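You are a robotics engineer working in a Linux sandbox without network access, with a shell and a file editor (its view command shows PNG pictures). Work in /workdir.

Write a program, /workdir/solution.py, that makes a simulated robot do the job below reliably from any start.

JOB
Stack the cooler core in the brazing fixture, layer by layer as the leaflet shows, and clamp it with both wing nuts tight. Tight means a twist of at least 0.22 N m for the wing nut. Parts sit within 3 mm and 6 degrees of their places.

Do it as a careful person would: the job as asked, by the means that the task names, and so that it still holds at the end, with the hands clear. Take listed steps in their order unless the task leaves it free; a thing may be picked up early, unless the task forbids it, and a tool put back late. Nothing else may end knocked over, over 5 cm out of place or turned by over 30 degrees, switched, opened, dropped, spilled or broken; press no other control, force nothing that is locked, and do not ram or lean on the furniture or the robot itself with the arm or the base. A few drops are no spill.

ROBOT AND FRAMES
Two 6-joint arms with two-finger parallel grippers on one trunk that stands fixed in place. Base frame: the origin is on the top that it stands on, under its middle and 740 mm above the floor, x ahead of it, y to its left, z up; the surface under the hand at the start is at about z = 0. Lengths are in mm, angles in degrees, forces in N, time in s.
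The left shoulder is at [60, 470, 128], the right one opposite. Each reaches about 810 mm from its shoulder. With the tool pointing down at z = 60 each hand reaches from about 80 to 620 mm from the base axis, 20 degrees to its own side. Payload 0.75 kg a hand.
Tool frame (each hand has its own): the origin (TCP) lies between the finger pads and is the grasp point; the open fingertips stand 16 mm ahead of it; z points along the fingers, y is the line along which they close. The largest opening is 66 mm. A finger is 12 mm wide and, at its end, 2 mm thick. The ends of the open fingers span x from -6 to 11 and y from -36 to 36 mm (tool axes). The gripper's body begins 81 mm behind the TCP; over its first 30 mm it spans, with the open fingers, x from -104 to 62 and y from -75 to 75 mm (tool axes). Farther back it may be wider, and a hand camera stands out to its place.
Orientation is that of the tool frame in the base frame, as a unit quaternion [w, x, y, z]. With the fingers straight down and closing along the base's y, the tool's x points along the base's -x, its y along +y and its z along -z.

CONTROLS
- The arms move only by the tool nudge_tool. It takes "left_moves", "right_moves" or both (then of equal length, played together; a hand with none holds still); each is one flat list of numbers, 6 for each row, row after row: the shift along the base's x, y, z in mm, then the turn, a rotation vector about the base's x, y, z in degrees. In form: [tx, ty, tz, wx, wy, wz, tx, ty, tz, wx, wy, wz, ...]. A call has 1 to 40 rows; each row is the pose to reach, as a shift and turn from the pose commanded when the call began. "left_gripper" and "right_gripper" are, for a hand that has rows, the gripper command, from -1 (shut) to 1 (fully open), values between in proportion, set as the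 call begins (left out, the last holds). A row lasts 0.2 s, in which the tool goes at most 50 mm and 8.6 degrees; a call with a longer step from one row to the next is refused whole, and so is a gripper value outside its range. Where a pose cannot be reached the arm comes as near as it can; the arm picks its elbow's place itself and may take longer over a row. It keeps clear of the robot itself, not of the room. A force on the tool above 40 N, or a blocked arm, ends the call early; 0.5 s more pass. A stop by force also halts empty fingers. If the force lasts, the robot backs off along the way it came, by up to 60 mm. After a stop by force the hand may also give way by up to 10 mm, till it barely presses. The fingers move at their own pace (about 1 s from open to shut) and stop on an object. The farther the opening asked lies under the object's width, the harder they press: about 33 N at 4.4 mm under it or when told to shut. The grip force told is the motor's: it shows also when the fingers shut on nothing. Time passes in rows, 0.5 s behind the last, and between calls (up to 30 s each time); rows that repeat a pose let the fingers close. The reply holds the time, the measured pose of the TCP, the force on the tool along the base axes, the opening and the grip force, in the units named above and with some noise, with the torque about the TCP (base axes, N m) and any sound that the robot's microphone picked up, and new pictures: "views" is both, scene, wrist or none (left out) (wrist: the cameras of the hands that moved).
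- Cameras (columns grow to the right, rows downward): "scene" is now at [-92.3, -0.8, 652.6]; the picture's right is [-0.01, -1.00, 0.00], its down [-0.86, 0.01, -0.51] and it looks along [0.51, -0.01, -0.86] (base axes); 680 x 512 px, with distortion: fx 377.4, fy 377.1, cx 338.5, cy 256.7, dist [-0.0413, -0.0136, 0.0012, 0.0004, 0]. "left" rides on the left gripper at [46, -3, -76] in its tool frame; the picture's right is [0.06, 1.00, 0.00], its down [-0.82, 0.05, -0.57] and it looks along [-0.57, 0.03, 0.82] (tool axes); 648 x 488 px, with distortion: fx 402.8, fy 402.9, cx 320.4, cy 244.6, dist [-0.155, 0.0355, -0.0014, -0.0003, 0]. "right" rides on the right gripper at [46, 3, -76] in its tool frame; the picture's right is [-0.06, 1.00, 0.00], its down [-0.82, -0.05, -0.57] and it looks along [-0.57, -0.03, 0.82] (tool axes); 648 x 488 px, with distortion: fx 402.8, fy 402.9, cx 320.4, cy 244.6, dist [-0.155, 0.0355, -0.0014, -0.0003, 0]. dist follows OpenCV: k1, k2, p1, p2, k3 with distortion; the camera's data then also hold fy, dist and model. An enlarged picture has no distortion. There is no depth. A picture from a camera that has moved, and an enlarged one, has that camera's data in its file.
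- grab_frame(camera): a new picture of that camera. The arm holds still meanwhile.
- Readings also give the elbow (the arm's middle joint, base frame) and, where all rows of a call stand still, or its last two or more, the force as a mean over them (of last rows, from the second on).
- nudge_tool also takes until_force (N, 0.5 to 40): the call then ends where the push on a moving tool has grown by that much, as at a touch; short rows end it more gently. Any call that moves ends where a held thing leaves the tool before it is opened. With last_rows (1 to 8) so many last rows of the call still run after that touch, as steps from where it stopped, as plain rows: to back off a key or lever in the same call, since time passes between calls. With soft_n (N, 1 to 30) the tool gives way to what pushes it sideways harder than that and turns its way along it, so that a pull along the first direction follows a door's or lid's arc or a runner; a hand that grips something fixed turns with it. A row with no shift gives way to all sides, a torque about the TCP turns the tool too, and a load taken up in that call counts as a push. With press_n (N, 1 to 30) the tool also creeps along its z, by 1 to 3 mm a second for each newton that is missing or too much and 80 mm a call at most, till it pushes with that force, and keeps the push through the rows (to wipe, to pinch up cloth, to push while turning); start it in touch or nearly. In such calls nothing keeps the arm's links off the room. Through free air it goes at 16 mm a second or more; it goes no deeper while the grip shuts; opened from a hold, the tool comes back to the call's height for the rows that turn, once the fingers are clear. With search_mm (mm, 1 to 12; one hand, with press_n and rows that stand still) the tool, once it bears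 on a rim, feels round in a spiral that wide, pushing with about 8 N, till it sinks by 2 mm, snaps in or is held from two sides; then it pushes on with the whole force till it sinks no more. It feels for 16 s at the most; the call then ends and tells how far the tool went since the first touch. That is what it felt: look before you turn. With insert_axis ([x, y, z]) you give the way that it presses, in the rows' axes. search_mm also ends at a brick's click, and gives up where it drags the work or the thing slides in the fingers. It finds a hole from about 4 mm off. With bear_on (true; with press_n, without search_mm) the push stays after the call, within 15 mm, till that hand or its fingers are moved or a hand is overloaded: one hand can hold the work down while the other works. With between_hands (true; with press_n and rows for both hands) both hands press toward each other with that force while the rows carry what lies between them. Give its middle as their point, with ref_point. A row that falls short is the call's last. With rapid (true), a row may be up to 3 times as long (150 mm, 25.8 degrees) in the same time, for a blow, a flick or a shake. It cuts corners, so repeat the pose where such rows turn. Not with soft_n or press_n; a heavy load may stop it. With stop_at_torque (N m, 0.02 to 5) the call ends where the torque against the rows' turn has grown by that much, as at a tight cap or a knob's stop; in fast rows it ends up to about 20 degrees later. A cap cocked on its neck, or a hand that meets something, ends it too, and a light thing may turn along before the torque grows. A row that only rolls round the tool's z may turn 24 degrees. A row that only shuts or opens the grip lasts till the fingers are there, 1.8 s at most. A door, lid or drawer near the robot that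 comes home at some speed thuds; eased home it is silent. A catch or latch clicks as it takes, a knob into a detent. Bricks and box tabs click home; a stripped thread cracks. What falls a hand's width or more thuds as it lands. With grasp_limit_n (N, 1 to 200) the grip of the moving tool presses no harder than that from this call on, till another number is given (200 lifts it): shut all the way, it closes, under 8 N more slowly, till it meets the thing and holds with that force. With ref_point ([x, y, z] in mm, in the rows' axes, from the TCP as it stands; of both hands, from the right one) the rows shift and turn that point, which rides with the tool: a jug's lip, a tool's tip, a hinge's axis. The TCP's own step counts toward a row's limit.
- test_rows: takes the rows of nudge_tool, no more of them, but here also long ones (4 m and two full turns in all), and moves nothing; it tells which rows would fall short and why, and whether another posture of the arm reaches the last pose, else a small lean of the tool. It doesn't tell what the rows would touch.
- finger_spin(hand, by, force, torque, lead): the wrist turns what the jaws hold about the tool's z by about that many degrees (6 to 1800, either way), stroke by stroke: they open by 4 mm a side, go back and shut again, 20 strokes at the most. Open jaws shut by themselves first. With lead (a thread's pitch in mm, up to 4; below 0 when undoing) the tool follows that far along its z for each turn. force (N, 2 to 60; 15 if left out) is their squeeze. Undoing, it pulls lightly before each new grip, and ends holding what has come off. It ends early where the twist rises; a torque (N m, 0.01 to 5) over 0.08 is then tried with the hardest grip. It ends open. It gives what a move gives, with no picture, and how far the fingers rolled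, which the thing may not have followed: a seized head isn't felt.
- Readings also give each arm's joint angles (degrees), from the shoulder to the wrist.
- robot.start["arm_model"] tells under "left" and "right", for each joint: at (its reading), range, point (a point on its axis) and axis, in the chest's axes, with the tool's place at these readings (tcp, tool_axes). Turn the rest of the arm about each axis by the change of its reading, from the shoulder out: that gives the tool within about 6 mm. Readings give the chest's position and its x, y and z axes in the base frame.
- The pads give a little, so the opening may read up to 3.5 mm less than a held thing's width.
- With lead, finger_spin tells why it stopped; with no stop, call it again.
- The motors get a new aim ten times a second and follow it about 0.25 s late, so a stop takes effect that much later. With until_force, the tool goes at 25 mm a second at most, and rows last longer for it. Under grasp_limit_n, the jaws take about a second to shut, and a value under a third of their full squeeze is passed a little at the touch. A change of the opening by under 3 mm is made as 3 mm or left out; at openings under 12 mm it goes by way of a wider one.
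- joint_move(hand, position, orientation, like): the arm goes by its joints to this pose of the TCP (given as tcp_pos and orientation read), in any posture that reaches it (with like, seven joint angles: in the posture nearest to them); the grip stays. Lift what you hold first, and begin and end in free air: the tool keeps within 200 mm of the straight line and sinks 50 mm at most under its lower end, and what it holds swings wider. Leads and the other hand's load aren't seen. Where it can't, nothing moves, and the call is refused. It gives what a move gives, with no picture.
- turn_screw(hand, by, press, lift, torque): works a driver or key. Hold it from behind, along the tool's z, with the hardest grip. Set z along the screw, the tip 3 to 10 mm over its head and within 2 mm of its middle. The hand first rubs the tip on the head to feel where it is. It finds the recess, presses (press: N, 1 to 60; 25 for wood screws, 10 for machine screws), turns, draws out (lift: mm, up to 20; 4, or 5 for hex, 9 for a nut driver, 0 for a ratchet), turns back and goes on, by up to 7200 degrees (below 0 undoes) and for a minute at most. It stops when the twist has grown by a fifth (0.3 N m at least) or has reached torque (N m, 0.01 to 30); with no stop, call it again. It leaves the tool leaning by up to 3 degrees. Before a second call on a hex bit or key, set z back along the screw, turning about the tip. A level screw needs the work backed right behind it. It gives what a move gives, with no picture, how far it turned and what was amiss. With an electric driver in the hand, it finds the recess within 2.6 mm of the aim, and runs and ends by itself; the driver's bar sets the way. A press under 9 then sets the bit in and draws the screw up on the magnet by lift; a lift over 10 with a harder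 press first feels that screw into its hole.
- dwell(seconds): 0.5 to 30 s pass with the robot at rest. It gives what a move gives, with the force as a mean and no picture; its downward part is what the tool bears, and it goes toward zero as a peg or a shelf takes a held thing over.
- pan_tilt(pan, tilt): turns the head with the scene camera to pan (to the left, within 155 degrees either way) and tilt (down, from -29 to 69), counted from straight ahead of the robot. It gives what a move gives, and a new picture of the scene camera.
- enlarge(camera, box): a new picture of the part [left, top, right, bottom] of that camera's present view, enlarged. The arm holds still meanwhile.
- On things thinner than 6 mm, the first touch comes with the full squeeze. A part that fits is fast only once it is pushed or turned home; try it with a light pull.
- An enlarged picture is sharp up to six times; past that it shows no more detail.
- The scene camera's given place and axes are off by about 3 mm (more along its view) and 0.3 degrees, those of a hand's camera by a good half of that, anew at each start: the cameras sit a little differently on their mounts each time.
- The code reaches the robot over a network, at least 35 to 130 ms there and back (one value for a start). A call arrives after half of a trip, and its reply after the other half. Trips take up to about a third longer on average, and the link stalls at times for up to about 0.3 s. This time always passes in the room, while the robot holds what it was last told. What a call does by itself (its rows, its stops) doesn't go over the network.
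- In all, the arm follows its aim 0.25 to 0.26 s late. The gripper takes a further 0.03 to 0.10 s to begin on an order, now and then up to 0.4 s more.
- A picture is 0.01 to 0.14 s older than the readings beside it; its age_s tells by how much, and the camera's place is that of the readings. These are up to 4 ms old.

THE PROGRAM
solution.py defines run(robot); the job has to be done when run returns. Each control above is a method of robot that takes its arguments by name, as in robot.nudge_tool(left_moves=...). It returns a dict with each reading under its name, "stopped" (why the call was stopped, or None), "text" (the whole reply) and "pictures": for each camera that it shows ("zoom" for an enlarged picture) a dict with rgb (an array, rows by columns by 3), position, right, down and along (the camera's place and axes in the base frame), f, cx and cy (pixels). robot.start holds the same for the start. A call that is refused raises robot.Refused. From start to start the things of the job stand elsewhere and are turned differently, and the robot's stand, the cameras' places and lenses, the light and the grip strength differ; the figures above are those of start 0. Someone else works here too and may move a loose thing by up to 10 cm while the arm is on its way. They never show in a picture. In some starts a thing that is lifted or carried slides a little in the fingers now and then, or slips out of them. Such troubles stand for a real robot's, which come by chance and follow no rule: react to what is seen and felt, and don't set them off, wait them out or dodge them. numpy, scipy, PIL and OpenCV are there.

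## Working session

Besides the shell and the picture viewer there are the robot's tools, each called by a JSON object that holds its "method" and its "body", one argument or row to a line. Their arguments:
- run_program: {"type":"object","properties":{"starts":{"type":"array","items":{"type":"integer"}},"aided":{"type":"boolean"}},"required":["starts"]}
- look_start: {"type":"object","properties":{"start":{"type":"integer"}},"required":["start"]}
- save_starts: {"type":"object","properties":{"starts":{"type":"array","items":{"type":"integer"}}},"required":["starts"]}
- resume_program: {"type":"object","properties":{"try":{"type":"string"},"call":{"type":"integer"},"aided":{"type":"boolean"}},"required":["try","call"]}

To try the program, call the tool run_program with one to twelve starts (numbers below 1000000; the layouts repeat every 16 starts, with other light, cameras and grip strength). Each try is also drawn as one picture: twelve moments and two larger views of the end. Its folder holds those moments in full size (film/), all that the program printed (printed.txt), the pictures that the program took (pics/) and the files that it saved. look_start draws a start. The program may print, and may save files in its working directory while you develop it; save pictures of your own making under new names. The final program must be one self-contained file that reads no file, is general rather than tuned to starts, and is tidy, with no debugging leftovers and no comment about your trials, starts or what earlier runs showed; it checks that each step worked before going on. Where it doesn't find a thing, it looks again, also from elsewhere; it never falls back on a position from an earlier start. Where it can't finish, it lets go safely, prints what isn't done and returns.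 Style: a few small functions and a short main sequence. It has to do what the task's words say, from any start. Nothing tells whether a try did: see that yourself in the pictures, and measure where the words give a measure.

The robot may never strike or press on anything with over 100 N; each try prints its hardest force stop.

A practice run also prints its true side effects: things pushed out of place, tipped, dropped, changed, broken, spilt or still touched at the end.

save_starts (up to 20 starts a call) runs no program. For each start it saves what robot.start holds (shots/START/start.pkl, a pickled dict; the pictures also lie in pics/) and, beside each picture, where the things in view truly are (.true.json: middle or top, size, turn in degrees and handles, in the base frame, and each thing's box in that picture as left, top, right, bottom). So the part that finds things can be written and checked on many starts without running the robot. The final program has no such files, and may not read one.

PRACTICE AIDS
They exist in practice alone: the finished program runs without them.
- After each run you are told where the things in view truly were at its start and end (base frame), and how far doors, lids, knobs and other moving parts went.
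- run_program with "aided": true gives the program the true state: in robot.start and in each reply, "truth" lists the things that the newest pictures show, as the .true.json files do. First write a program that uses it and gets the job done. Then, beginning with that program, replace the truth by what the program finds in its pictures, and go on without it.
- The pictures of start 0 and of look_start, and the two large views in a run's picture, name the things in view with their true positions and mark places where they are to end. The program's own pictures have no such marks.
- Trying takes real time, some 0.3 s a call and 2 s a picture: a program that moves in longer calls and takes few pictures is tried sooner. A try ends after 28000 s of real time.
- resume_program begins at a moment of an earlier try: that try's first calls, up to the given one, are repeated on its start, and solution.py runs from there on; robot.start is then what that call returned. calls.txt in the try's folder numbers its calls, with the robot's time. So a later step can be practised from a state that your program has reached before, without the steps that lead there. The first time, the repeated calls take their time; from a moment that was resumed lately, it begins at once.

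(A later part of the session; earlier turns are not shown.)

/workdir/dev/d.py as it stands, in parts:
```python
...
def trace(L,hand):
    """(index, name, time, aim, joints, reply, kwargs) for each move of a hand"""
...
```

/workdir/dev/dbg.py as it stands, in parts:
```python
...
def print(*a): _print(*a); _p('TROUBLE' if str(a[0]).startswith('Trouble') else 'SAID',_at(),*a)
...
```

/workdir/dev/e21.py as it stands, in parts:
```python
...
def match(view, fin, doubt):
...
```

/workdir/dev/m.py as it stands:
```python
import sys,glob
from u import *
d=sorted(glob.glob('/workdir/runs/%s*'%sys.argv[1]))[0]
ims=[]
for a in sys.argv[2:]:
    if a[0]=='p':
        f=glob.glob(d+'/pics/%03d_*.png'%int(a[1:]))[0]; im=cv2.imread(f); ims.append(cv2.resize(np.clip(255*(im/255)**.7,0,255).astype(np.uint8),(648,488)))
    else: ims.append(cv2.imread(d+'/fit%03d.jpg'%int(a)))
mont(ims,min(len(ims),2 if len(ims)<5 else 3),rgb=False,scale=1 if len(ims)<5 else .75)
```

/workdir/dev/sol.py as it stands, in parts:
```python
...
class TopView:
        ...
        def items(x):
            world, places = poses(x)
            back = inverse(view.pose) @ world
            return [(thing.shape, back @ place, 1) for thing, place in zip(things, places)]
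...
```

{"method": "run_program", "body": {
  "starts": [220,221,223,226,229,230,231,212]
}}

```text
start 220: the program ran to its end; ended at 1946 s after 922 calls; force stops 0; side effects: none; picture: runs/043_start220/film.png
truly, at the start (base frame, mm): thick side plate middle [491.0, -172.0, 15.0], turned -91.0 degrees; short bar middle [175.0, -158.0, 5.0], turned -7.0 degrees; short bar middle [126.0, 37.0, 5.0], turned 29.0 degrees; wide fin middle [318.0, 317.0, 5.0], turned 86.0 degrees; thin parting sheet middle [406.0, -170.0, 13.0], turned -91.0 degrees; long bar middle [509.0, 402.0, 5.0], turned 130.0 degrees; long bar middle [450.0, 218.0, 5.0], turned -85.0 degrees; narrow fin middle [397.0, 250.0, 5.0], turned -89.0 degrees; thin parting sheet middle [321.0, -168.0, 13.0], turned -91.0 degrees; short bar middle [570.0, 261.0, 5.0], turned -158.0 degrees; short bar middle [538.0, 133.0, 5.0], turned -120.0 degrees; wide fin middle [135.0, 275.0, 5.0], turned 80.0 degrees; thick side plate middle [236.0, -165.0, 15.0], turned -91.0 degrees; graphite block middle [463.0, 28.0, 5.0], turned 89.0 degrees; pressure bar middle [586.0, -17.0, 5.0], turned 102.0 degrees; wing nut middle [320.0, -303.0, 10.0], turned 37.0 degrees
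truly, at the end (base frame, mm): thick side plate middle [261.0, 69.0, 52.0], turned 90.0 degrees; short bar middle [262.0, 145.0, 22.0], turned -90.0 degrees; wide fin middle [261.0, 69.0, 45.0], turned -90.0 degrees; thin parting sheet middle [261.0, 71.0, 39.0], turned 90.0 degrees; long bar middle [238.0, 69.0, 33.0], turned -90.0 degrees; short bar middle [259.0, 145.0, 45.0], turned -90.0 degrees; wide fin middle [260.0, 70.0, 22.0], turned -90.0 degrees; thick side plate middle [261.0, 71.0, 14.0], turned 90.0 degrees; graphite block middle [260.0, 70.0, 60.0], turned -90.0 degrees; pressure bar middle [259.0, 70.0, 70.0], turned -90.0 degrees; wing nut middle [260.0, 155.0, 85.0], turned -167.0 degrees; wing nut middle [260.0, -15.0, 85.0], turned 57.0 degrees; short threaded boss middle [245.0, 540.0, 12.0], turned 0.0 degrees; star knob middle [320.0, 540.0, 14.0], turned 0.0 degrees; foot plate middle [245.0, 622.0, 8.0], turned -90.0 degrees; tank lid middle [330.0, 630.0, 6.0], turned -90.0 degrees
Trouble: the short bar is not where it was.
The core is stacked and both wing nuts are tight.
calls 923 real 1315 s

start 221: the program ran to its end; ended at 2122 s after 1086 calls; force stops 0; side effects: none; picture: runs/043_start221/film.png
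truly, at the start (base frame, mm): thick side plate middle [491.0, -207.0, 15.0], turned -84.0 degrees; short bar middle [556.0, -165.0, 5.0], turned -180.0 degrees; short bar middle [47.0, -151.0, 5.0], turned 20.0 degrees; wide fin middle [351.0, 287.0, 5.0], turned -80.0 degrees; thin parting sheet middle [406.0, -217.0, 13.0], turned -84.0 degrees; long bar middle [501.0, -38.0, 5.0], turned 42.0 degrees; long bar middle [163.0, 214.0, 5.0], turned 0.0 degrees; narrow fin middle [458.0, 313.0, 5.0], turned 89.0 degrees; thin parting sheet middle [322.0, -226.0, 13.0], turned -84.0 degrees; short bar middle [183.0, 115.0, 5.0], turned 9.0 degrees; short bar middle [220.0, 261.0, 5.0], turned 103.0 degrees; wide fin middle [150.0, 351.0, 5.0], turned 4.0 degrees; thick side plate middle [237.0, -236.0, 15.0], turned -84.0 degrees; graphite block middle [375.0, -15.0, 5.0], turned -85.0 degrees; pressure bar middle [434.0, 174.0, 5.0], turned 177.0 degrees; wing nut middle [374.0, -386.0, 10.0], turned -146.0 degrees
truly, at the end (base frame, mm): thick side plate middle [261.0, 71.0, 52.0], turned 90.0 degrees; short bar middle [260.0, 145.0, 45.0], turned -90.0 degrees; wide fin middle [261.0, 69.0, 22.0], turned 90.0 degrees; thin parting sheet middle [260.0, 69.0, 39.0], turned 89.0 degrees; long bar middle [239.0, 69.0, 33.0], turned 89.0 degrees; long bar middle [282.0, 70.0, 33.0], turned -90.0 degrees; thin parting sheet middle [261.0, 71.0, 28.0], turned 90.0 degrees; short bar middle [260.0, 145.0, 22.0], turned -90.0 degrees; wide fin middle [260.0, 69.0, 45.0], turned -90.0 degrees; thick side plate middle [260.0, 71.0, 14.0], turned 90.0 degrees; graphite block middle [260.0, 71.0, 60.0], turned 90.0 degrees; pressure bar middle [259.0, 71.0, 70.0],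 turned -90.0 degrees; wing nut middle [260.0, -15.0, 85.0], turned 12.0 degrees; wing nut middle [260.0, 155.0, 85.0], turned -101.0 degrees; short threaded boss middle [245.0, 540.0, 12.0], turned 0.0 degrees; star knob middle [320.0, 540.0, 14.0], turned 0.0 degrees
The core is stacked and both wing nuts are tight.
calls 1087 real 1407 s

start 223: the program ran to its end; ended at 2148 s after 1006 calls; force stops 0; side effects: none; picture: runs/043_start223/film.png
truly, at the start (base frame, mm): thick side plate middle [519.0, -190.0, 15.0], turned -94.0 degrees; short bar middle [361.0, -51.0, 5.0], turned 115.0 degrees; short bar middle [281.0, -290.0, 5.0], turned 108.0 degrees; wide fin middle [315.0, 344.0, 5.0], turned -82.0 degrees; thin parting sheet middle [434.0, -184.0, 13.0], turned -94.0 degrees; long bar middle [571.0, 311.0, 5.0], turned -79.0 degrees; long bar middle [505.0, 340.0, 5.0], turned 83.0 degrees; narrow fin middle [415.0, 262.0, 5.0], turned -88.0 degrees; thin parting sheet middle [349.0, -179.0, 13.0], turned -94.0 degrees; short bar middle [502.0, -13.0, 5.0], turned -110.0 degrees; short bar middle [429.0, -60.0, 5.0], turned 58.0 degrees; wide fin middle [128.0, 288.0, 5.0], turned 70.0 degrees; thick side plate middle [264.0, -173.0, 15.0], turned -94.0 degrees; graphite block middle [423.0, 62.0, 5.0], turned -91.0 degrees; pressure bar middle [587.0, 100.0, 5.0], turned -96.0 degrees; wing nut middle [479.0, -307.0, 10.0], turned 94.0 degrees
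truly, at the end (base frame, mm): thick side plate middle [259.0, 70.0, 52.0], turned 90.0 degrees; short bar middle [259.0, 145.0, 22.0], turned 90.0 degrees; wide fin middle [260.0, 70.0, 45.0], turned 90.0 degrees; thin parting sheet middle [260.0, 69.0, 39.0], turned -90.0 degrees; long bar middle [237.0, 69.0, 33.0], turned 90.0 degrees; short bar middle [258.0, 145.0, 45.0], turned -90.0 degrees; wide fin middle [261.0, 69.0, 22.0], turned -90.0 degrees; thick side plate middle [259.0, 69.0, 14.0], turned -90.0 degrees; graphite block middle [259.0, 71.0, 60.0], turned 90.0 degrees; pressure bar middle [260.0, 69.0, 70.0], turned -90.0 degrees; wing nut middle [260.0, 155.0, 85.0], turned -166.0 degrees; wing nut middle [260.0, -15.0, 85.0], turned 15.0 degrees; short threaded boss middle [245.0, 540.0, 12.0], turned 0.0 degrees; star knob middle [320.0, 540.0, 14.0], turned 0.0 degrees; foot plate middle [245.0, 622.0, 8.0], turned -90.0 degrees; tank lid middle [330.0, 630.0, 6.0], turned -90.0 degrees
Trouble: the thick plate slipped out of the right hand.
Trouble: the thin sheet slipped out of the right hand.
The core is stacked and both wing nuts are tight.
calls 1007 real 1445 s

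start 226: the program ran to its end; ended at 2150 s after 1095 calls; force stops 0; side effects: none; picture: runs/043_start226/film.png
truly, at the start (base frame, mm): thick side plate middle [504.0, -233.0, 15.0], turned -85.0 degrees; short bar middle [78.0, -349.0, 5.0], turned -14.0 degrees; short bar middle [286.0, -401.0, 5.0], turned 139.0 degrees; wide fin middle [323.0, 276.0, 5.0], turned 95.0 degrees; thin parting sheet middle [420.0, -241.0, 13.0], turned -85.0 degrees; long bar middle [592.0, 223.0, 5.0], turned -108.0 degrees; long bar middle [181.0, 284.0, 5.0], turned -125.0 degrees; narrow fin middle [440.0, 222.0, 5.0], turned -87.0 degrees; thin parting sheet middle [335.0, -249.0, 13.0], turned -85.0 degrees; short bar middle [339.0, 13.0, 5.0], turned 19.0 degrees; short bar middle [555.0, 58.0, 5.0], turned 111.0 degrees; wide fin middle [93.0, 117.0, 5.0], turned 9.0 degrees; thick side plate middle [250.0, -256.0, 15.0], turned -85.0 degrees; graphite block middle [436.0, -19.0, 5.0], turned -62.0 degrees; pressure bar middle [111.0, -77.0, 5.0], turned 91.0 degrees; wing nut middle [454.0, -361.0, 10.0], turned -150.0 degrees
truly, at the end (base frame, mm): thick side plate middle [260.0, -29.0, 52.0], turned -90.0 degrees; wide fin middle [260.0, -30.0, 45.0], turned -90.0 degrees; thin parting sheet middle [261.0, -29.0, 39.0], turned 90.0 degrees; long bar middle [238.0, -29.0, 33.0], turned -90.0 degrees; thin parting sheet middle [260.0, -30.0, 28.0], turned 90.0 degrees; short bar middle [261.0, 44.0, 22.0], turned 90.0 degrees; short bar middle [259.0, 46.0, 45.0], turned 89.0 degrees; wide fin middle [261.0, -31.0, 22.0], turned -90.0 degrees; thick side plate middle [260.0, -30.0, 14.0], turned 90.0 degrees; graphite block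 middle [260.0, -30.0, 60.0], turned -90.0 degrees; pressure bar middle [260.0, -30.0, 70.0], turned -90.0 degrees; wing nut middle [260.0, -114.0, 85.0], turned 18.0 degrees; wing nut middle [260.0, 55.0, 85.0], turned -175.0 degrees; foot plate middle [245.0, 522.0, 8.0], turned -90.0 degrees; short threaded boss middle [245.0, 440.0, 12.0], turned 0.0 degrees; star knob middle [320.0, 440.0, 14.0], turned 0.0 degrees
Trouble: the thick plate does not lie in its place.
Trouble: the wing nut does not go over its stud.
The core is stacked and both wing nuts are tight.
calls 1096 real 1553 s

start 229: the program ran to its end; ended at 2702 s after 1423 calls; force stops 2, the hardest at 44 N; side effects: none; picture: runs/043_start229/film.png
truly, at the start (base frame, mm): thick side plate middle [564.0, -285.0, 15.0], turned -95.0 degrees; short bar middle [321.0, -383.0, 5.0], turned 76.0 degrees; short bar middle [79.0, -344.0, 5.0], turned -161.0 degrees; wide fin middle [311.0, 142.0, 5.0], turned -170.0 degrees; thin parting sheet middle [479.0, -278.0, 13.0], turned -95.0 degrees; long bar middle [572.0, 230.0, 5.0], turned -116.0 degrees; long bar middle [455.0, 229.0, 5.0], turned -106.0 degrees; narrow fin middle [380.0, 284.0, 5.0], turned -78.0 degrees; thin parting sheet middle [395.0, -270.0, 13.0], turned -95.0 degrees; short bar middle [106.0, 118.0, 5.0], turned 52.0 degrees; short bar middle [156.0, -85.0, 5.0], turned 54.0 degrees; wide fin middle [133.0, 301.0, 5.0], turned 18.0 degrees; thick side plate middle [310.0, -263.0, 15.0], turned -95.0 degrees; graphite block middle [389.0, -29.0, 5.0], turned -85.0 degrees; pressure bar middle [507.0, -60.0, 5.0], turned -97.0 degrees; wing nut middle [224.0, -350.0, 10.0], turned -117.0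 degrees
truly, at the end (base frame, mm): thick side plate middle [260.0, -31.0, 52.0], turned -90.0 degrees; short bar middle [262.0, 45.0, 45.0], turned 90.0 degrees; wide fin middle [261.0, -32.0, 22.0], turned 90.0 degrees; thin parting sheet middle [261.0, -30.0, 39.0], turned 90.0 degrees; long bar middle [238.0, -31.0, 33.0], turned 90.0 degrees; long bar middle [283.0, -32.0, 33.0], turned -90.0 degrees; narrow fin middle [262.0, -30.0, 33.0], turned 90.0 degrees; thin parting sheet middle [261.0, -31.0, 28.0], turned 90.0 degrees; short bar middle [261.0, 45.0, 22.0], turned -90.0 degrees; wide fin middle [261.0, -32.0, 45.0], turned -90.0 degrees; thick side plate middle [260.0, -31.0, 14.0], turned 90.0 degrees; graphite block middle [260.0, -30.0, 60.0], turned -90.0 degrees; pressure bar middle [261.0, -30.0, 70.0], turned -90.0 degrees; wing nut middle [261.0, 54.0, 85.0], turned -169.0 degrees; wing nut middle [260.0, -115.0, 85.0], turned -166.0 degrees; foot plate middle [245.0, 522.0, 8.0], turned -90.0 degrees
Trouble: the thick plate slipped out of the right hand.
Trouble: the left hand met something 6 mm too early.
Trouble: the left hand met something 7 mm too early.
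Trouble: the long bar slipped out of the left hand.
Trouble: the right hand met something 5 mm too early.
Trouble: the left arm was stopped: stopped in row 4 (left hand): the force on the tool passed its limit at 40 N (the readings are from after the stop); the commanded pose is now the measured one.
Trouble: the left arm was stopped: stopped in row 3 (left hand): the force on the tool passed its limit at 44 N (the readings are from after the stop); the commanded pose is now the measured one.
Trouble: the graphite block is not where it was.
The core is stacked and both wing nuts are tight.
calls 1424 real 1852 s

start 230: the program ran to its end; ended at 2644 s after 2021 calls; force stops 0; side effects: none; picture: runs/043_start230/film.png
truly, at the start (base frame, mm): thick side plate middle [510.0, -206.0, 15.0], turned -92.0 degrees; short bar middle [523.0, 34.0, 5.0], turned -99.0 degrees; short bar middle [458.0, 39.0, 5.0], turned -176.0 degrees; wide fin middle [310.0, 337.0, 5.0], turned -78.0 degrees; thin parting sheet middle [425.0, -203.0, 13.0], turned -92.0 degrees; long bar middle [460.0, 278.0, 5.0], turned -87.0 degrees; long bar middle [550.0, 178.0, 5.0], turned 85.0 degrees; narrow fin middle [397.0, 341.0, 5.0], turned -87.0 degrees; thin parting sheet middle [340.0, -200.0, 13.0], turned -92.0 degrees; short bar middle [163.0, 253.0, 5.0], turned 60.0 degrees; short bar middle [169.0, 68.0, 5.0], turned 9.0 degrees; wide fin middle [205.0, 420.0, 5.0], turned 72.0 degrees; thick side plate middle [255.0, -197.0, 15.0], turned -92.0 degrees; graphite block middle [417.0, 121.0, 5.0], turned 2.0 degrees; pressure bar middle [604.0, 197.0, 5.0], turned 92.0 degrees; wing nut middle [248.0, -330.0, 10.0], turned -178.0 degrees
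truly, at the end (base frame, mm): thick side plate middle [263.0, 73.0, 57.0], turned 86.0 degrees; short bar middle [271.0, 148.0, 44.0], turned -95.0 degrees; short bar middle [261.0, -3.0, 44.0], turned 88.0 degrees; wide fin middle [264.0, 72.0, 22.0], turned 86.0 degrees; thin parting sheet middle [264.0, 72.0, 39.0], turned -94.0 degrees; long bar middle [242.0, 74.0, 33.0], turned -94.0 degrees; narrow fin middle [265.0, 72.0, 33.0], turned 86.0 degrees; thin parting sheet middle [264.0, 74.0, 28.0], turned 86.0 degrees; short bar middle [257.0, -2.0, 22.0], turned 86.0 degrees; short bar middle [268.0, 148.0, 22.0], turned -94.0 degrees; wide fin middle [264.0, 70.0, 49.0], turned 86.0 degrees; thick side plate middle [264.0, 73.0, 14.0], turned 86.0 degrees; graphite block middle [263.0, 74.0, 65.0], turned -95.0 degrees; pressure bar middle [264.0, 73.0, 75.0], turned 85.0 degrees; wing nut middle [257.0, -11.0, 95.0], turned 86.0 degrees; wing nut middle [270.0, 157.0, 92.0], turned 86.0 degrees
Trouble: the right hand met something 6 mm too early.
Trouble: the thick plate does not lie in its place.
Trouble: the left hand met something 21 mm too early.
Trouble: the pressure bar does not lie in its place.
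Trouble: the pressure bar is not where it was.
Trouble: the pressure bar does not lie in its place.
Trouble: the wing nut slipped out of the right hand.
Trouble: a wing nut is stuck above the pressure bar.
Trouble: a wing nut is stuck above the pressure bar.
Trouble: a wing nut is stuck above the pressure bar.
Trouble: a wing nut is stuck above the pressure bar.
Trouble: a wing nut is stuck above the pressure bar.
Trouble: a wing nut is stuck above the pressure bar.
Trouble: a wing nut is stuck above the pressure bar.
Trouble: a wing nut is stuck above the pressure bar.
Trouble: a wing nut is stuck above the pressure bar.
Giving up. Not done: run the right wing nut down; tighten the left wing nut; tighten the right wing nut; check the left wing nut again.
calls 2022 real 1978 s

start 231: the program ran to its end; ended at 2106 s after 1021 calls; force stops 0; side effects: none; picture: runs/043_start231/film.png
truly, at the start (base frame, mm): thick side plate middle [436.0, -130.0, 15.0], turned -83.0 degrees; short bar middle [284.0, -291.0, 5.0], turned 142.0 degrees; short bar middle [323.0, -364.0, 5.0], turned -121.0 degrees; wide fin middle [322.0, 294.0, 5.0], turned -98.0 degrees; thin parting sheet middle [352.0, -139.0, 13.0], turned -83.0 degrees; long bar middle [529.0, 326.0, 5.0], turned 120.0 degrees; long bar middle [446.0, 318.0, 5.0], turned 92.0 degrees; narrow fin middle [400.0, 296.0, 5.0], turned -88.0 degrees; thin parting sheet middle [268.0, -149.0, 13.0], turned -83.0 degrees; short bar middle [429.0, -2.0, 5.0], turned 88.0 degrees; short bar middle [547.0, 211.0, 5.0], turned 2.0 degrees; wide fin middle [160.0, 264.0, 5.0], turned -3.0 degrees; thick side plate middle [183.0, -159.0, 15.0], turned -83.0 degrees; graphite block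 middle [377.0, 108.0, 5.0], turned -103.0 degrees; pressure bar middle [487.0, 91.0, 5.0], turned -89.0 degrees; wing nut middle [559.0, -355.0, 10.0], turned 47.0 degrees
truly, at the end (base frame, mm): thick side plate middle [261.0, 70.0, 52.0], turned 90.0 degrees; short bar middle [260.0, 145.0, 45.0], turned -90.0 degrees; wide fin middle [261.0, 69.0, 22.0], turned 90.0 degrees; thin parting sheet middle [261.0, 70.0, 39.0], turned 90.0 degrees; long bar middle [239.0, 70.0, 33.0], turned -90.0 degrees; long bar middle [283.0, 70.0, 33.0], turned -90.0 degrees; thin parting sheet middle [260.0, 71.0, 28.0], turned 90.0 degrees; short bar middle [261.0, 145.0, 22.0], turned 90.0 degrees; wide fin middle [260.0, 69.0, 45.0], turned 90.0 degrees; thick side plate middle [261.0, 69.0, 14.0], turned 90.0 degrees; graphite block middle [260.0, 69.0, 60.0], turned 90.0 degrees; pressure bar middle [261.0, 69.0, 70.0], turned 90.0 degrees; wing nut middle [260.0, -15.0, 85.0], turned -168.0 degrees; wing nut middle [260.0, 155.0, 85.0], turned 75.0 degrees; short threaded boss middle [245.0, 540.0, 12.0], turned 0.0 degrees; star knob middle [320.0, 540.0, 14.0], turned 0.0 degrees
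Trouble: the left hand met something 27 mm too early.
The core is stacked and both wing nuts are tight.
calls 1022 real 1456 s

start 212: the program ran to its end; ended at 2248 s after 1109 calls; force stops 0; side effects: none; picture: runs/043_start212/film.png
truly, at the start (base frame, mm): thick side plate middle [395.0, -172.0, 15.0], turned -94.0 degrees; short bar middle [371.0, -355.0, 5.0], turned -47.0 degrees; short bar middle [320.0, -293.0, 5.0], turned -81.0 degrees; wide fin middle [224.0, 379.0, 5.0], turned -101.0 degrees; thin parting sheet middle [311.0, -165.0, 13.0], turned -94.0 degrees; long bar middle [607.0, 332.0, 5.0], turned -151.0 degrees; long bar middle [410.0, 204.0, 5.0], turned -2.0 degrees; narrow fin middle [406.0, 346.0, 5.0], turned 91.0 degrees; thin parting sheet middle [226.0, -159.0, 13.0], turned -94.0 degrees; short bar middle [477.0, 335.0, 5.0], turned 47.0 degrees; short bar middle [119.0, -6.0, 5.0], turned -58.0 degrees; wide fin middle [152.0, 233.0, 5.0], turned -177.0 degrees; thick side plate middle [141.0, -152.0, 15.0], turned -94.0 degrees; graphite block middle [390.0, 79.0, 5.0], turned -111.0 degrees; pressure bar middle [490.0, 39.0, 5.0], turned -87.0 degrees; wing nut middle [460.0, -324.0, 10.0], turned -68.0 degrees
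truly, at the end (base frame, mm): thick side plate middle [260.0, 70.0, 52.0], turned 90.0 degrees; wide fin middle [260.0, 69.0, 45.0], turned 90.0 degrees; thin parting sheet middle [260.0, 70.0, 39.0], turned 90.0 degrees; long bar middle [238.0, 70.0, 33.0], turned -90.0 degrees; long bar middle [283.0, 70.0, 33.0], turned 90.0 degrees; narrow fin middle [261.0, 70.0, 33.0], turned -90.0 degrees; thin parting sheet middle [259.0, 69.0, 28.0], turned 90.0 degrees; short bar middle [261.0, 145.0, 22.0], turned -90.0 degrees; short bar middle [260.0, 145.0, 45.0], turned 90.0 degrees; wide fin middle [261.0, 69.0, 22.0], turned 90.0 degrees; thick side plate middle [260.0, 70.0, 14.0], turned 90.0 degrees; graphite block middle [260.0, 69.0, 60.0], turned 90.0 degrees; pressure bar middle [260.0, 70.0, 70.0], turned 90.0 degrees; wing nut middle [260.0, 155.0, 85.0], turned -107.0 degrees; wing nut middle [260.0, -15.0, 85.0], turned -167.0 degrees; short threaded boss middle [245.0, 540.0, 12.0], turned 0.0 degrees
Trouble: the wide fin slipped out of the left hand.
Trouble: the left hand met something 23 mm too early.
Trouble: the wing nut does not sit on its stud.
The core is stacked and both wing nuts are tight.
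calls 1110 real 1622 s
```

```bash
cd /workdir; grep -n "TROUBLE\|FIXTURE\|^==" runs/043_start230/trace.txt | cut -c1-110 | sed -n 8,26p; grep -n "TROUBLE\|FIXTURE\|^==\|tracked" runs/043_start229/trace.txt | cut -c1-110 | sed -n 1,42p
```

```text
157:== long bar @446 t655
183:== thin sheet @503 t769
197:TROUBLE @531 t823 Trouble: the right hand met something 6 mm too early.
201:== thin sheet @557 t863
217:== short bar @593 t929
234:== wide fin @627 t994
261:== short bar @1204 t1182
282:== thick plate @1244 t1253
304:TROUBLE @1296 t1344 Trouble: the thick plate does not lie in its place.
310:== thick plate @1316 t1388
329:== graphite block @1351 t1448
348:== pressure bar @1386 t1511
371:TROUBLE @1422 t1591 Trouble: the left hand met something 21 mm too early.
375:== pressure bar @1446 t1627
396:TROUBLE @1494 t1716 Trouble: the pressure bar does not lie in its place.
402:== pressure bar @1515 t1762
407:TROUBLE @1520 t1774 Trouble: the pressure bar is not where it was.
413:== pressure bar @1546 t1829
434:TROUBLE @1597 t1923 Trouble: the pressure bar does not lie in its place.
35:== thick plate @85 t186
45:TROUBLE @94 t204 Trouble: the thick plate slipped out of the right hand.
49:  tracked thick plate [ 314.2 -263.9   14.5] ypr [84.8 -0.4  1.4] @108 t234
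51:== thick plate @119 t258
67:== short bar @155 t329
84:== wide fin @186 t380
101:== short bar @328 t460
125:== thin sheet @373 t546
142:== long bar @402 t603
160:== narrow fin @437 t667
174:== long bar @467 t731
196:TROUBLE @499 t805 Trouble: the left hand met something 6 mm too early.
200:== long bar @525 t846
225:TROUBLE @566 t940 Trouble: the left hand met something 7 mm too early.
229:== long bar @589 t973
244:TROUBLE @610 t1031 Trouble: the long bar slipped out of the left hand.
248:  tracked long bar [600.5 206.    6.3] ypr [-115.5    0.6    1.3] @624 t1062
250:== long bar @635 t1086
283:TROUBLE @698 t1228 Trouble: the right hand met something 5 mm too early.
287:== long bar @722 t1262
315:== thin sheet @774 t1370
331:== short bar @807 t1434
348:== wide fin @839 t1492
355:TROUBLE @872 t1515 Trouble: the left arm was stopped: stopped in row 4 (left hand): the force on the tool 
357:== wide fin @885 t1526
364:TROUBLE @894 t1552 Trouble: the left arm was stopped: stopped in row 3 (left hand): the force on the tool 
366:== wide fin @909 t1570
391:== short bar @966 t1697
425:== thick plate @1041 t1837
444:== graphite block @1074 t1898
449:TROUBLE @1079 t1911 Trouble: the graphite block is not where it was.
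451:== graphite block @1093 t1926
470:== pressure bar @1127 t1990
500:== nut @1177 t2076
519:== nut @1210 t2128
541:== tighten @1257 t2215
582:== tighten @1309 t2403
626:== tighten @1367 t2581
648:== tighten @1393 t2637
```

```bash
cd /workdir/dev; sed -n 234,309p ../runs/043_start230/trace.txt | sed 's/  */ /g' | cut -c1-135 | grep -v "take_bearings\|top "; sed -n 348,390p ../runs/043_start229/trace.txt | sed 's/  */ /g' | cut -c1-135| grep -v "top "
```

```text
== wide fin @627 t994
 take left wide fin [206.6 420.8 0. ] yaw -108 hold [-40. 0. 6.5] lean 26 cost 20.5 to [ 160. -100. 0.] @1145 t994
 lower z36 [ 0.1 2.1 -0.5 0.3 0.1 -0.4] @1149
 fin 92 @1150 look_at/hand wide fin True [ 0.4 -0.4 0. 0. 0. 0. ]
 lower z6 [ 1.8 0.5 0.6 0.1 -0.3 0. ] @1152
 trim z7 [-0.1 -0.7 0.9 -0.2 0.2 -0.4] @1153
 took gap 53.4 force 10.9 @1154 t1091
 lower z38 [-1.1 1.3 -1.1 0.2 0.2 0. ] @1160
 lower z8 [-1.4 0.2 0.1 -0. 0.1 -0.2] @1161
 take left wide fin [158.4 -99.9 0. ] yaw -90 hold [0. 0. 1.9] lean 5 cost 0.2 to [261.6 77.4 43.8] @1166 t1118
 lower z32 [-1. 1.2 -1.8 0.2 0.1 0. ] @1169
 fin 94 @1170 look_at/hand wide fin True [-1.1 0.4 0. 0. 0. 0.5]
 lower z2 [-0.7 -0.2 1.9 0. 0.2 0. ] @1172
 trim z4 [-0.7 -0.2 0. 0. 0.2 0. ] @1172
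 took gap 53.4 force 11.2 @1173 t1129
 trim z102 [ 0.1 -0.1 0.5 -0.1 0.1 0.2] @1179
 fin 95 @1180 check_aim/head wide fin True [-1.5 -0.8 0. 0. 0. 0. ]
 trim z102 [ 0. -1. 0.8 0.2 0.3 -0.1] @1184
 fin 96 @1185 check_aim/head wide fin True [-0. -0.8 0. 0. 0. -0.5]
 trim z102 [ 1.4 -1.9 0.3 -0.3 -0.2 -0.2] @1189
 lower z46 [-0.5 -0.2 1.3 -0.1 0.1 0. ] @1193
 lower z45 [1. 1. 0.1 0.3 0. 0.2] @1194
 fin 97 @1204 stack_part/head wide fin True [ 1.2 1.5 0. 0. 0. -0.5]
== short bar @1204 t1182
 take left short bar [525.4 36.5 0. ] yaw 82 hold [3. 0. 3.7] lean 25 cost 7.4 to [261.5 146. 43.8] @1206 t1182
 lower z34 [-0.2 -1.8 -0.7 -0.1 -0.1 0.1] @1210
 fit 99 @1211 look_at/hand short bar q 1.00/54 s 0.99 x [ 0.1 0.1 -0.2 0. -0. -0.1]
 lower z3 [ 1.6 0.4 0.1 -0.3 -0.2 0.1] @1213
 trim z4 [ 0.4 0.3 0.2 -0.6 0.1 -0.1] @1215
 took gap 53.1 force 22.9 @1216 t1204
 fit 100 @1221 check_grip/hand short bar q 0.93/68 s 0.48 x [-0.8 0.5 1. 0. -0.1 -0. ]
 trim z104 [-0.3 0.4 -0.2 0.1 0. 0.1] @1223
 fit 101 @1224 check_grip/hand short bar q 1.00/68 s 0.99 x [ 0.2 -0.5 1.5 0. -0.1 0. ]
 fit 102 @1224 check_aim/hand fixture q 0.89/169 s 0.85 x [-0.5 0.4 0.1 0. 0. 0. ]
 trim z102 [ 0. 0.5 -1.2 0.2 0.4 0. ] @1226
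 lower z58 [ 2.1 -1.1 -1.1 0.1 0.2 0.2] @1227
 trim z58 [ 0.6 0.2 -0.3 0.3 0.5 0.1] @1228
 lower z56 [ 2.1 -2. 1.3 -0.4 -0.2 0.1] @1229
 lower z47 [ 1.4 -1.5 1.8 -0.4 -0.1 0.1] @1230
 lower z45 [ 2.2 -1.2 -1. -0.3 -0. 0.3] @1231
 trim z45 [ 0.9 -0.5 -0.1 -0.4 0.6 0.1] @1234
 fit 103 @1244 stack_part/head short bar q 1.00/84 s 0.99 x [-0.7 1.1 0.2 -0.2 -0.4 -0.1]
== thick plate @1244 t1253
 take right thick plate [ 511.8 -204.7 12. ] yaw 88 hold [ 0. 0. -4.1] lean 5 cost 0.3 to [261.6 71.8 58.3] @1244 t1253
 lower z38 [-0.9 -0.6 0.8 -0.1 0.2 0.3] @1248
 fit 105 @1249 look_at/hand thick plate q 1.00/130 s 0.99 x [ 0.7 0. -1.6 0. -0. 0. ]
 lower z6 [ 1.4 -0. -0.9 0.1 -0.1 0.1] @1251
 trim z6 [ 0.4 0.4 -0.9 0.2 0.2 -0. ] @1252
 took gap 53.4 force 22.9 @1253 t1271
 fit 106 @1260 check_grip/hand thick plate q 1.00/147 s 0.99 x [ 1. -0.1 -0.7 -0.1 -0.2 -0.1]
 trim z98 [ 0.4 0.5 -0.9 0. -0.1 -0.1] @1265
 fit 107 @1266 check_grip/hand thick plate q 1.00/147 s 0.99 x [ 0. 0. 0. -0. 0. -0.]
 fit 108 @1267 check_aim/head thick plate q 1.00/147 s 1.00 x [-0.7 1.2 0.5 -0.4 -0.2 0.1]
 trim z98 [-0.4 -0.7 3.1 0.1 0.4 0. ] @1271
 fit 109 @1272 check_grip/hand thick plate q 1.00/147 s 0.99 x [ 0.6 -1.2 -0.5 0.1 0.2 -0.1]
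 fit 110 @1273 check_aim/head thick plate q 1.00/155 s 1.00 x [-1. 1.3 0.4 -0.2 -0.3 0. ]
 trim z98 [-0.2 -0.3 0.7 0.2 0.5 -0. ] @1277
 lower z61 [-0. -0.7 -0.9 0. 0.1 0.4] @1279
 lower z59 [-0.7 1.3 -1.1 0.4 -0.1 0.4] @1280
 lower z56 [ 0.7 -1.4 0.4 -0.3 -0. 0. ] @1282
 lower z51 [ 0.4 -0.2 1.2 0.1 -0.1 0. ] @1285
 fit 111 @1296 stack_part/head thick plate q 0.98/223 s 0.91 x [-0. 3.2 0.5 -0.1 -1.1 1.5]
TROUBLE @1296 t1344 Trouble: the thick plate does not lie in its place.
 hunt thick plate [265.8 70.8 52.3] ypr [-88.1 0. 0. ] @1298 t1344
 hunt thick plate [262.6 71.6 57.7] ypr [-90. -3.1 -1.4] @1305 t1364
 fit 112 @1305 track_down q 0.93/585 s 0.92 x [-0.5 -0.1 -0.8 0.8 -0.7 0. ]
 tracked thick plate [262.4 72.1 57. ] ypr [-90. -3.9 -0.6] @1305 t1364
survey @1316 t1388 missing []
== wide fin @839 t1492
 take left wide fin [138.8 300.9 0. ] yaw 18 hold [40. 0. 2.4] lean 10 cost 9.0 to [160. 100. 0.] @865 t1496
 fit 114 @867 take_bearings q 0.00/0 s 0.00 x [0. 0. 0. 0. 0. 0.]
 lower z32 [ 1. 0.3 0.3 -0.1 0.1 -0.1] @868
 fin 115 @869 look_at/hand wide fin True [ 0. 0. 0. 0. 0. -0.5]
 @872 nudge_tool stopped: stopped in row 4 (left hand): the force on the tool passed its limit at 40 N (the readings are from after the
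TROUBLE @872 t1515 Trouble: the left arm was stopped: stopped in row 4 (left hand): the force on the tool passed its limit at 40 N (the
survey @885 t1526 missing []
== wide fin @885 t1526
 take left wide fin [138.8 300.9 0. ] yaw -162 hold [-20. 0. 3.7] lean 25 cost 9.0 to [264.8 -25.5 43.8] @885 t1526
 fit 116 @889 take_bearings q 0.00/0 s 0.00 x [0. 0. 0. 0. 0. 0.]
 lower z34 [-0.5 -0.6 0.2 -0. 0. -0. ] @890
 fin 117 @891 look_at/hand wide fin True [ 2.3 -0. 0. 0. 0. -0.5]
 @894 nudge_tool stopped: stopped in row 3 (left hand): the force on the tool passed its limit at 44 N (the readings are from after the
TROUBLE @894 t1552 Trouble: the left arm was stopped: stopped in row 3 (left hand): the force on the tool passed its limit at 44 N (the
survey @909 t1570 missing []
== wide fin @909 t1570
 take left wide fin [138.8 300.9 0. ] yaw -162 hold [0. 0. 4.3] lean 7 cost 10.0 to [160. 100. 0.] @909 t1570
 fit 118 @913 take_bearings q 0.00/0 s 0.00 x [0. 0. 0. 0. 0. 0.]
 lower z34 [-0.2 -1.1 0.2 -0. 0. 0.2] @914
 fin 119 @915 look_at/hand wide fin True [ 1.1 -0. 0. 0. 0. -0.5]
 lower z4 [ 1.3 -0.9 4. -0.5 -0.2 -0.1] @917
 trim z8 [ 0.8 -0.1 0.7 -0.2 -0.1 0.1] @918
 took gap 53.8 force 9.5 @919 t1598
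 lower z39 [ 0.6 1.3 -1. 0.2 0.3 0.1] @926
 lower z9 [ 0.4 -0.6 -0.3 0.1 0.1 0.3] @927
 take left wide fin [160.3 99.4 0. ] yaw -135 hold [0. 0. 1.5] lean 0 cost 0.0 to [264.8 -25.5 43.8] @932 t1630
 fit 120 @936 take_bearings q 0.94/365 s 0.94 x [-0.3 -0.5 -0.2 0. -0. -0. ]
 lower z32 [ 0.1 -0.6 0.7 -0.1 -0.1 0.1] @937
 fin 121 @938 look_at/hand wide fin True [-0. -0.4 0. 0. 0. 0. ]
 lower z2 [ 0.1 -1.1 3.3 -0.3 -0. 0.1] @941
 trim z5 [ 0.1 -0.6 0.1 -0.2 -0. -0. ] @942
 took gap 53.3 force 9.6 @943 t1653
 trim z103 [ 0.3 -0.3 0.3 0.1 -0. 0.1] @952
 fin 122 @953 check_aim/head wide fin True [ 0.4 -0. 0. 0. 0. 0. ]
 trim z103 [ 0.4 -0.1 0.4 0.2 0.1 0.1] @954
 lower z47 [-0.2 -0.4 -2.5 0.1 0.1 -0.1] @955
 lower z46 [-0.1 1.8 -0.9 0.5 0.1 -0. ] @956
 fin 123 @966 stack_part/head wide fin True [0.8 1.1 0. 0. 0. 0. ]
```

```bash
cd /workdir/dev; for r in ../runs/043_* ../runs/039_start22[2-9]; do echo "$r $(grep find_mount $r/trace.txt | sed 's/  */ /g; s/fit [0-9]* @[0-9]* find_mount//' | tr '\n' '|')"; done; cat > e38.py <<'E'
import re,glob,numpy as np,collections
for run in sorted(glob.glob('/workdir/runs/043_*'))+sorted(glob.glob('/workdir/runs/039_*')):
    hand=None; Z=collections.defaultdict(list); kind=None
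    for l in open(run+'/trace.txt'):
        m=re.match(r' take (\w+) (.*?) \[',l)
        if m: hand,kind=m.groups()
        if 'took gap' in l: hand=None
        m=re.match(r'  lower z(-?\d+) \[(.*?)\]',l)
        if m and hand and kind in('short bar','wide fin','graphite block','pressure bar') and int(m[1])<4: Z[hand].append(int(m[1])+float(m[2].split()[2]))
    print(run[-12:],{h:np.round(v,1).tolist() for h,v in Z.items()})
E
python3 e38.py
```

```text
../runs/043_start212   q 0.83/163 s 0.73 x [ 1.6 0.7 -2. -0. 0. -0. ]|  q 0.89/159 s 0.79 x [-0.8 -1.8 1.2 -0.1 0. 0.1]|
../runs/043_start220   q 0.87/152 s 0.80 x [-0.5 0. 3.1 0. -0. -0.1]|  q 0.83/171 s 0.62 x [ 0. -0.7 -3.2 0.1 -0. -0. ]|
../runs/043_start221   q 0.86/163 s 0.78 x [ 2.8 -0.8 -3.5 -0. -0. 0. ]|  q 0.88/152 s 0.79 x [ 1.1 -0.2 1.9 -0. -0.1 0. ]|
../runs/043_start223   q 0.92/164 s 0.83 x [-0.9 -0.7 -0.3 0. 0. -0.1]|  q 0.88/164 s 0.77 x [ 0.9 -0.5 -1.8 0. 0. -0. ]|
../runs/043_start226   q 0.78/158 s 0.69 x [-0.3 -1.7 0.8 0. -0. -0.1]|  q 0.80/162 s 0.70 x [ 2.9 2.6 -3.4 -0. -0. 0. ]|
../runs/043_start229   q 0.54/155 s 0.32 x [ 2.8 0.7 0.2 -0. -0.1 0. ]|  q 0.91/167 s 0.82 x [ 1.3 0.5 -3.9 -0.1 0.1 0.2]|
../runs/043_start230   q 0.79/162 s 0.70 x [ 1.1 0.6 -1. -0. -0.1 -0. ]|  q 0.87/170 s 0.76 x [ 0.7 0.5 -2.6 -0.1 -0. 0.1]|
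../runs/043_start231   q 0.90/162 s 0.80 x [-0.7 1.7 0.1 -0.1 0.1 0.1]|  q 0.90/165 s 0.82 x [ 1.6 -0.7 -2.7 -0. 0. 0. ]|
../runs/039_start222   q 0.93/166 s 0.85 x [-0.2 -0.7 -0.7 0. 0. -0.1]|  q 0.91/158 s 0.83 x [ 2.2 1.5 -1.7 -0.1 0. 0.2]|
../runs/039_start223   q 0.92/164 s 0.83 x [-0.9 -0.7 -0.3 0. 0. -0.1]|  q 0.88/164 s 0.77 x [ 0.9 -0.5 -1.8 0. 0. -0. ]|
../runs/039_start224   q 0.94/168 s 0.90 x [-1.3 1. -1.3 -0. 0.1 0.1]|  q 0.92/155 s 0.84 x [ 0.2 1.7 1.7 -0.1 0.1 0.2]|
../runs/039_start225   q 0.89/166 s 0.84 x [-0.2 0.7 -0.6 0. 0.1 -0. ]|  q 0.78/167 s 0.68 x [ 2.6 1.4 -4.1 -0. -0. -0. ]|
../runs/039_start226   q 0.78/158 s 0.69 x [-0.3 -1.7 0.8 0. -0. -0.1]|  q 0.80/162 s 0.70 x [ 2.9 2.6 -3.4 -0. -0. 0. ]|
../runs/039_start227   q 0.93/164 s 0.85 x [ 0.9 0.9 -3. -0. 0. 0. ]|  q 0.88/168 s 0.77 x [-2.3 -0.2 -0. -0.1 0. 0.1]|
../runs/039_start228   q 0.83/160 s 0.75 x [-2.1 -0.6 2. 0. -0. -0.1]|  q 0.92/159 s 0.84 x [ 0.4 -1. 0.6 -0.1 0. 0.2]|
../runs/039_start229   q 0.54/155 s 0.32 x [ 2.8 0.7 0.2 -0. -0.1 0. ]|  q 0.91/167 s 0.82 x [ 1.3 0.5 -3.9 -0.1 0.1 0.2]|
043_start212 {'right': [3.1, 2.5], 'left': [2.7, 2.2, 2.6, 1.7, 2.5, 1.3, 1.1, 0.6, 0.3]}
043_start220 {'right': [3.5], 'left': [2.7, 2.7, 1.8, 2.0, 0.5, 0.9, 1.3]}
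043_start221 {'left': [1.6, 1.9, 3.1, 3.4, 1.8, 1.2, 1.4], 'right': [3.7, 2.8, 1.0]}
043_start223 {'right': [2.6, 1.1, 2.7], 'left': [2.0, 2.2, 1.4, 3.3, 1.0, 0.7]}
043_start226 {'right': [1.0, 2.7, 2.2, 2.2, 3.1], 'left': [2.2, 1.1, 1.8, 4.1]}
043_start229 {'right': [0.6, 1.0, 2.4, 1.4, 1.0, 1.0], 'left': [5.3, 5.4, 5.3, 4.9]}
043_start230 {'left': [1.8, 2.1, 1.5, 3.2, 3.9, 3.1, 1.5, 0.9, 1.4]}
043_start231 {'left': [0.3, 2.6, 2.3, 3.0, 1.1, 0.6, 2.2, 1.2], 'right': [2.5, 1.7]}
039_start220 {'right': [3.4], 'left': [2.5, 1.5, 2.7, 2.7, 0.6, 0.8, 2.1]}
039_start221 {'left': [1.7, 2.0, 2.7, 2.7], 'right': [3.8]}
039_start222 {'left': [0.3, 1.5, 1.7, 2.9, 2.8, -0.2, 0.4, 1.2], 'right': [2.8, 3.4]}
039_start223 {'right': [0.7, 0.4, 3.9], 'left': [2.0, 3.7, 2.4, 2.0, 1.0, 2.7, 1.8, 1.6, 1.2]}
039_start224 {'left': [0.9, 2.2, 2.2, 2.0, 0.0, -0.4, 1.5, 1.5], 'right': [1.7]}
039_start225 {'right': [1.5, 3.0, 1.8, 2.6], 'left': [3.2, 1.6, 2.7, 1.6, 1.4, 0.9, 0.1]}
039_start226 {'right': [0.7, 3.0], 'left': [2.2, 2.8, 2.1]}
039_start227 {'right': [1.1, 2.1, 2.7], 'left': [1.7, 0.5, 2.5, 2.9, 2.2, 1.1, 1.3]}
039_start228 {'left': [2.0, 2.4, 2.4, 2.1, 2.9, 0.2, 0.8, 0.2], 'right': [3.2, 2.5]}
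039_start229 {'right': [1.8, 2.9, 2.5, 3.1, 1.3, 1.4, 0.8], 'left': [5.5, 5.5, 5.0, 4.8, 4.5]}
039_start230 {'left': [1.9, 2.6, 1.6, 1.8, 3.1, 1.5, 2.3, 1.0, 1.1]}
039_start231 {'left': [1.1, 2.4, 1.7, 1.6, 1.4, 1.1, 0.0, 3.1], 'right': [1.8, 1.9]}
```

```bash
cd /workdir/dev; sed -n 1,94p ../src/30_vision.py; python3 m.py 043_start229 1 2; grep -n "FIRST_DOUBT" ../src/*; ls ../shots | wc -l
```

```text
# ---------------------------------------------------------------- fitting edges in pictures

def grown(image, by):
    return cv2.dilate(image, cv2.getStructuringElement(cv2.MORPH_ELLIPSE, (2 * by + 1,) * 2))


def softened(maps, tolerance):
    """Maps that also answer up to some pixels beside what they show."""
    return np.stack([cv2.GaussianBlur(grown(m, int(tolerance / 2)), (0, 0), tolerance / 2) for m in maps])


class View:
    """One picture with its lens and the camera's pose as the robot tells it."""

    def __init__(self, picture):
        self.image = cv2.GaussianBlur(picture['rgb'].astype(np.float32), (0, 0), 0.6)
        self.size = np.array(self.image.shape[1::-1])
        self.focal = np.array([picture['f'], picture.get('fy', picture['f'])])
        self.centre = np.array([picture['cx'], picture['cy']])
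        self.lens = picture.get('dist', [0] * 5)
        self.pose = from_axes([picture['right'], picture['down'], picture['along']], picture['position'])
        self.open = np.ones(self.image.shape[:2], np.uint8)
        rows = self.image[::4]
        self.grain = np.median(np.linalg.norm(rows[:, 2:] - rows[:, :-2], axis=2) / (rows[:, 1:-1].mean(2) + 25))

    def pixels(self, points):
        """Where points of the camera's frame show."""
        x, y = np.moveaxis(np.clip(points[..., :2] / np.maximum(points[..., 2:], 1), -1.4, 1.4), -1, 0)
        k1, k2, p1, p2, _ = self.lens
        r2 = x * x + y * y
        gain = 1 + k1 * r2 + k2 * r2 * r2 + 2 * p1 * y + 2 * p2 * x
        return np.stack([x * gain + p2 * r2, y * gain + p1 * r2], -1) * self.focal + self.centre

    def margin(self, pixels):
        return np.minimum(pixels, self.size - 1 - pixels).min(-1)

    def sees(self, pixels):
        seen = self.margin(pixels) > 4
        seen[seen] = self.open[tuple(pixels[seen].round().astype(int).T[::-1])] > 0
        return seen

    def colours(self, pixels):
        return cv2.remap(self.image, pixels.astype(np.float32), None, cv2.INTER_LINEAR,
                         borderMode=cv2.BORDER_REPLICATE)

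    def cover(self, points, rim):
        """Marks the image of a convex body, and a rim round it, as hidden."""
        ahead = points[points[:, 2] > 5]
        if len(ahead) > 2:
            hull = cv2.convexHull(self.pixels(ahead).round().astype(np.int32))
            cv2.fillConvexPoly(self.open, hull, 0)
            cv2.polylines(self.open, [hull], True, 0, 2 * rim)

    def edge_maps(self):
        """How much of an edge each pixel shows, for eight directions across it."""
        tone = np.log(self.image + 25)
        gx, gy = cv2.Sobel(tone, -1, 1, 0, scale=1 / 8), cv2.Sobel(tone, -1, 0, 1, scale=1 / 8)
        xx, xy, yy = [cv2.GaussianBlur((a * b).sum(2), (0, 0), 0.8) for a, b in ((gx, gx), (gx, gy), (gy, gy))]
        maps = []
        for angle in np.arange(8) * np.pi / 8:
            c, s = float(np.cos(angle)), float(np.sin(angle))
            across = c * c * xx + 2 * c * s * xy + s * s * yy
            strength = np.sqrt(np.maximum(4 * across - 3 * (xx + yy), 0))
            maps.append(np.clip((strength - 0.012) / 0.05, 0, 1) * self.open)
        return maps

    def nearest_edges(self, pixels, normals, reach):
        """Along each normal: how far off the likeliest edge lies, and how clear it is."""
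        steps = np.arange(-reach - 1, reach + 1.01, 0.5)
        lines = pixels[:, None] + steps[:, None] * normals[:, None]
        aside = normals[:, None, ::-1] * (1, -1)
        profile = sum(self.colours(lines + offset * aside) for offset in (-2, 0, 2)) / 3
        slope = np.linalg.norm(profile[:, 2:] - profile[:, :-2], axis=2) / (profile.mean((1, 2))[:, None] + 25)
        before, at, after, steps = slope[:, :-2], slope[:, 1:-1], slope[:, 2:], steps[2:-2]
        merit = ((at >= before) & (at > after)) * np.minimum(at, 0.12) * np.exp(-1.4 * (steps / reach) ** 2)
        best = np.arange(len(pixels)), merit.argmax(1)
        before, at, after = before[best], at[best], after[best]
        fine = 0.25 * np.clip((before - after) / np.minimum(before - 2 * at + after, -1e-6), -1, 1)
        return steps[best[1]] + fine, np.clip((at - min(self.grain, 0.04)) / 0.04, 0, 1) * (merit[best] > 0)


def expected_edges(view, scene, x, spacing):
    """The edge points that a scene should show: pixels, normals, derivatives by x, and whose they are.

    scene(x) lists (shape, pose in the camera's frame, weight); a weight of 0 only hides the others.
    """
    items = scene(x)
    own, owner, tangents = [], [], []
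    for k, (shape, pose, weight) in enumerate(items):
        if weight:
            eye = inverse(pose)[:3, 3]
            points, along = shape.outline(eye, spacing / weight * max(np.linalg.norm(eye), 90) / view.focal[0])
            own.append(points)
../src/50_arm.py:11:FIRST_DOUBT = spread(1.5, 1.5, 1.5, 2.5, 2.5, 2, [3] * 3, [1.5] * 3, [0.2] * 3)
../src/50_arm.py:70:        self.errors, self.doubt, self.lags = np.zeros(15), FIRST_DOUBT, LAGS
../src/50_arm.py:301:        self.errors, self.doubt = np.zeros(15), FIRST_DOUBT.copy()
16
```

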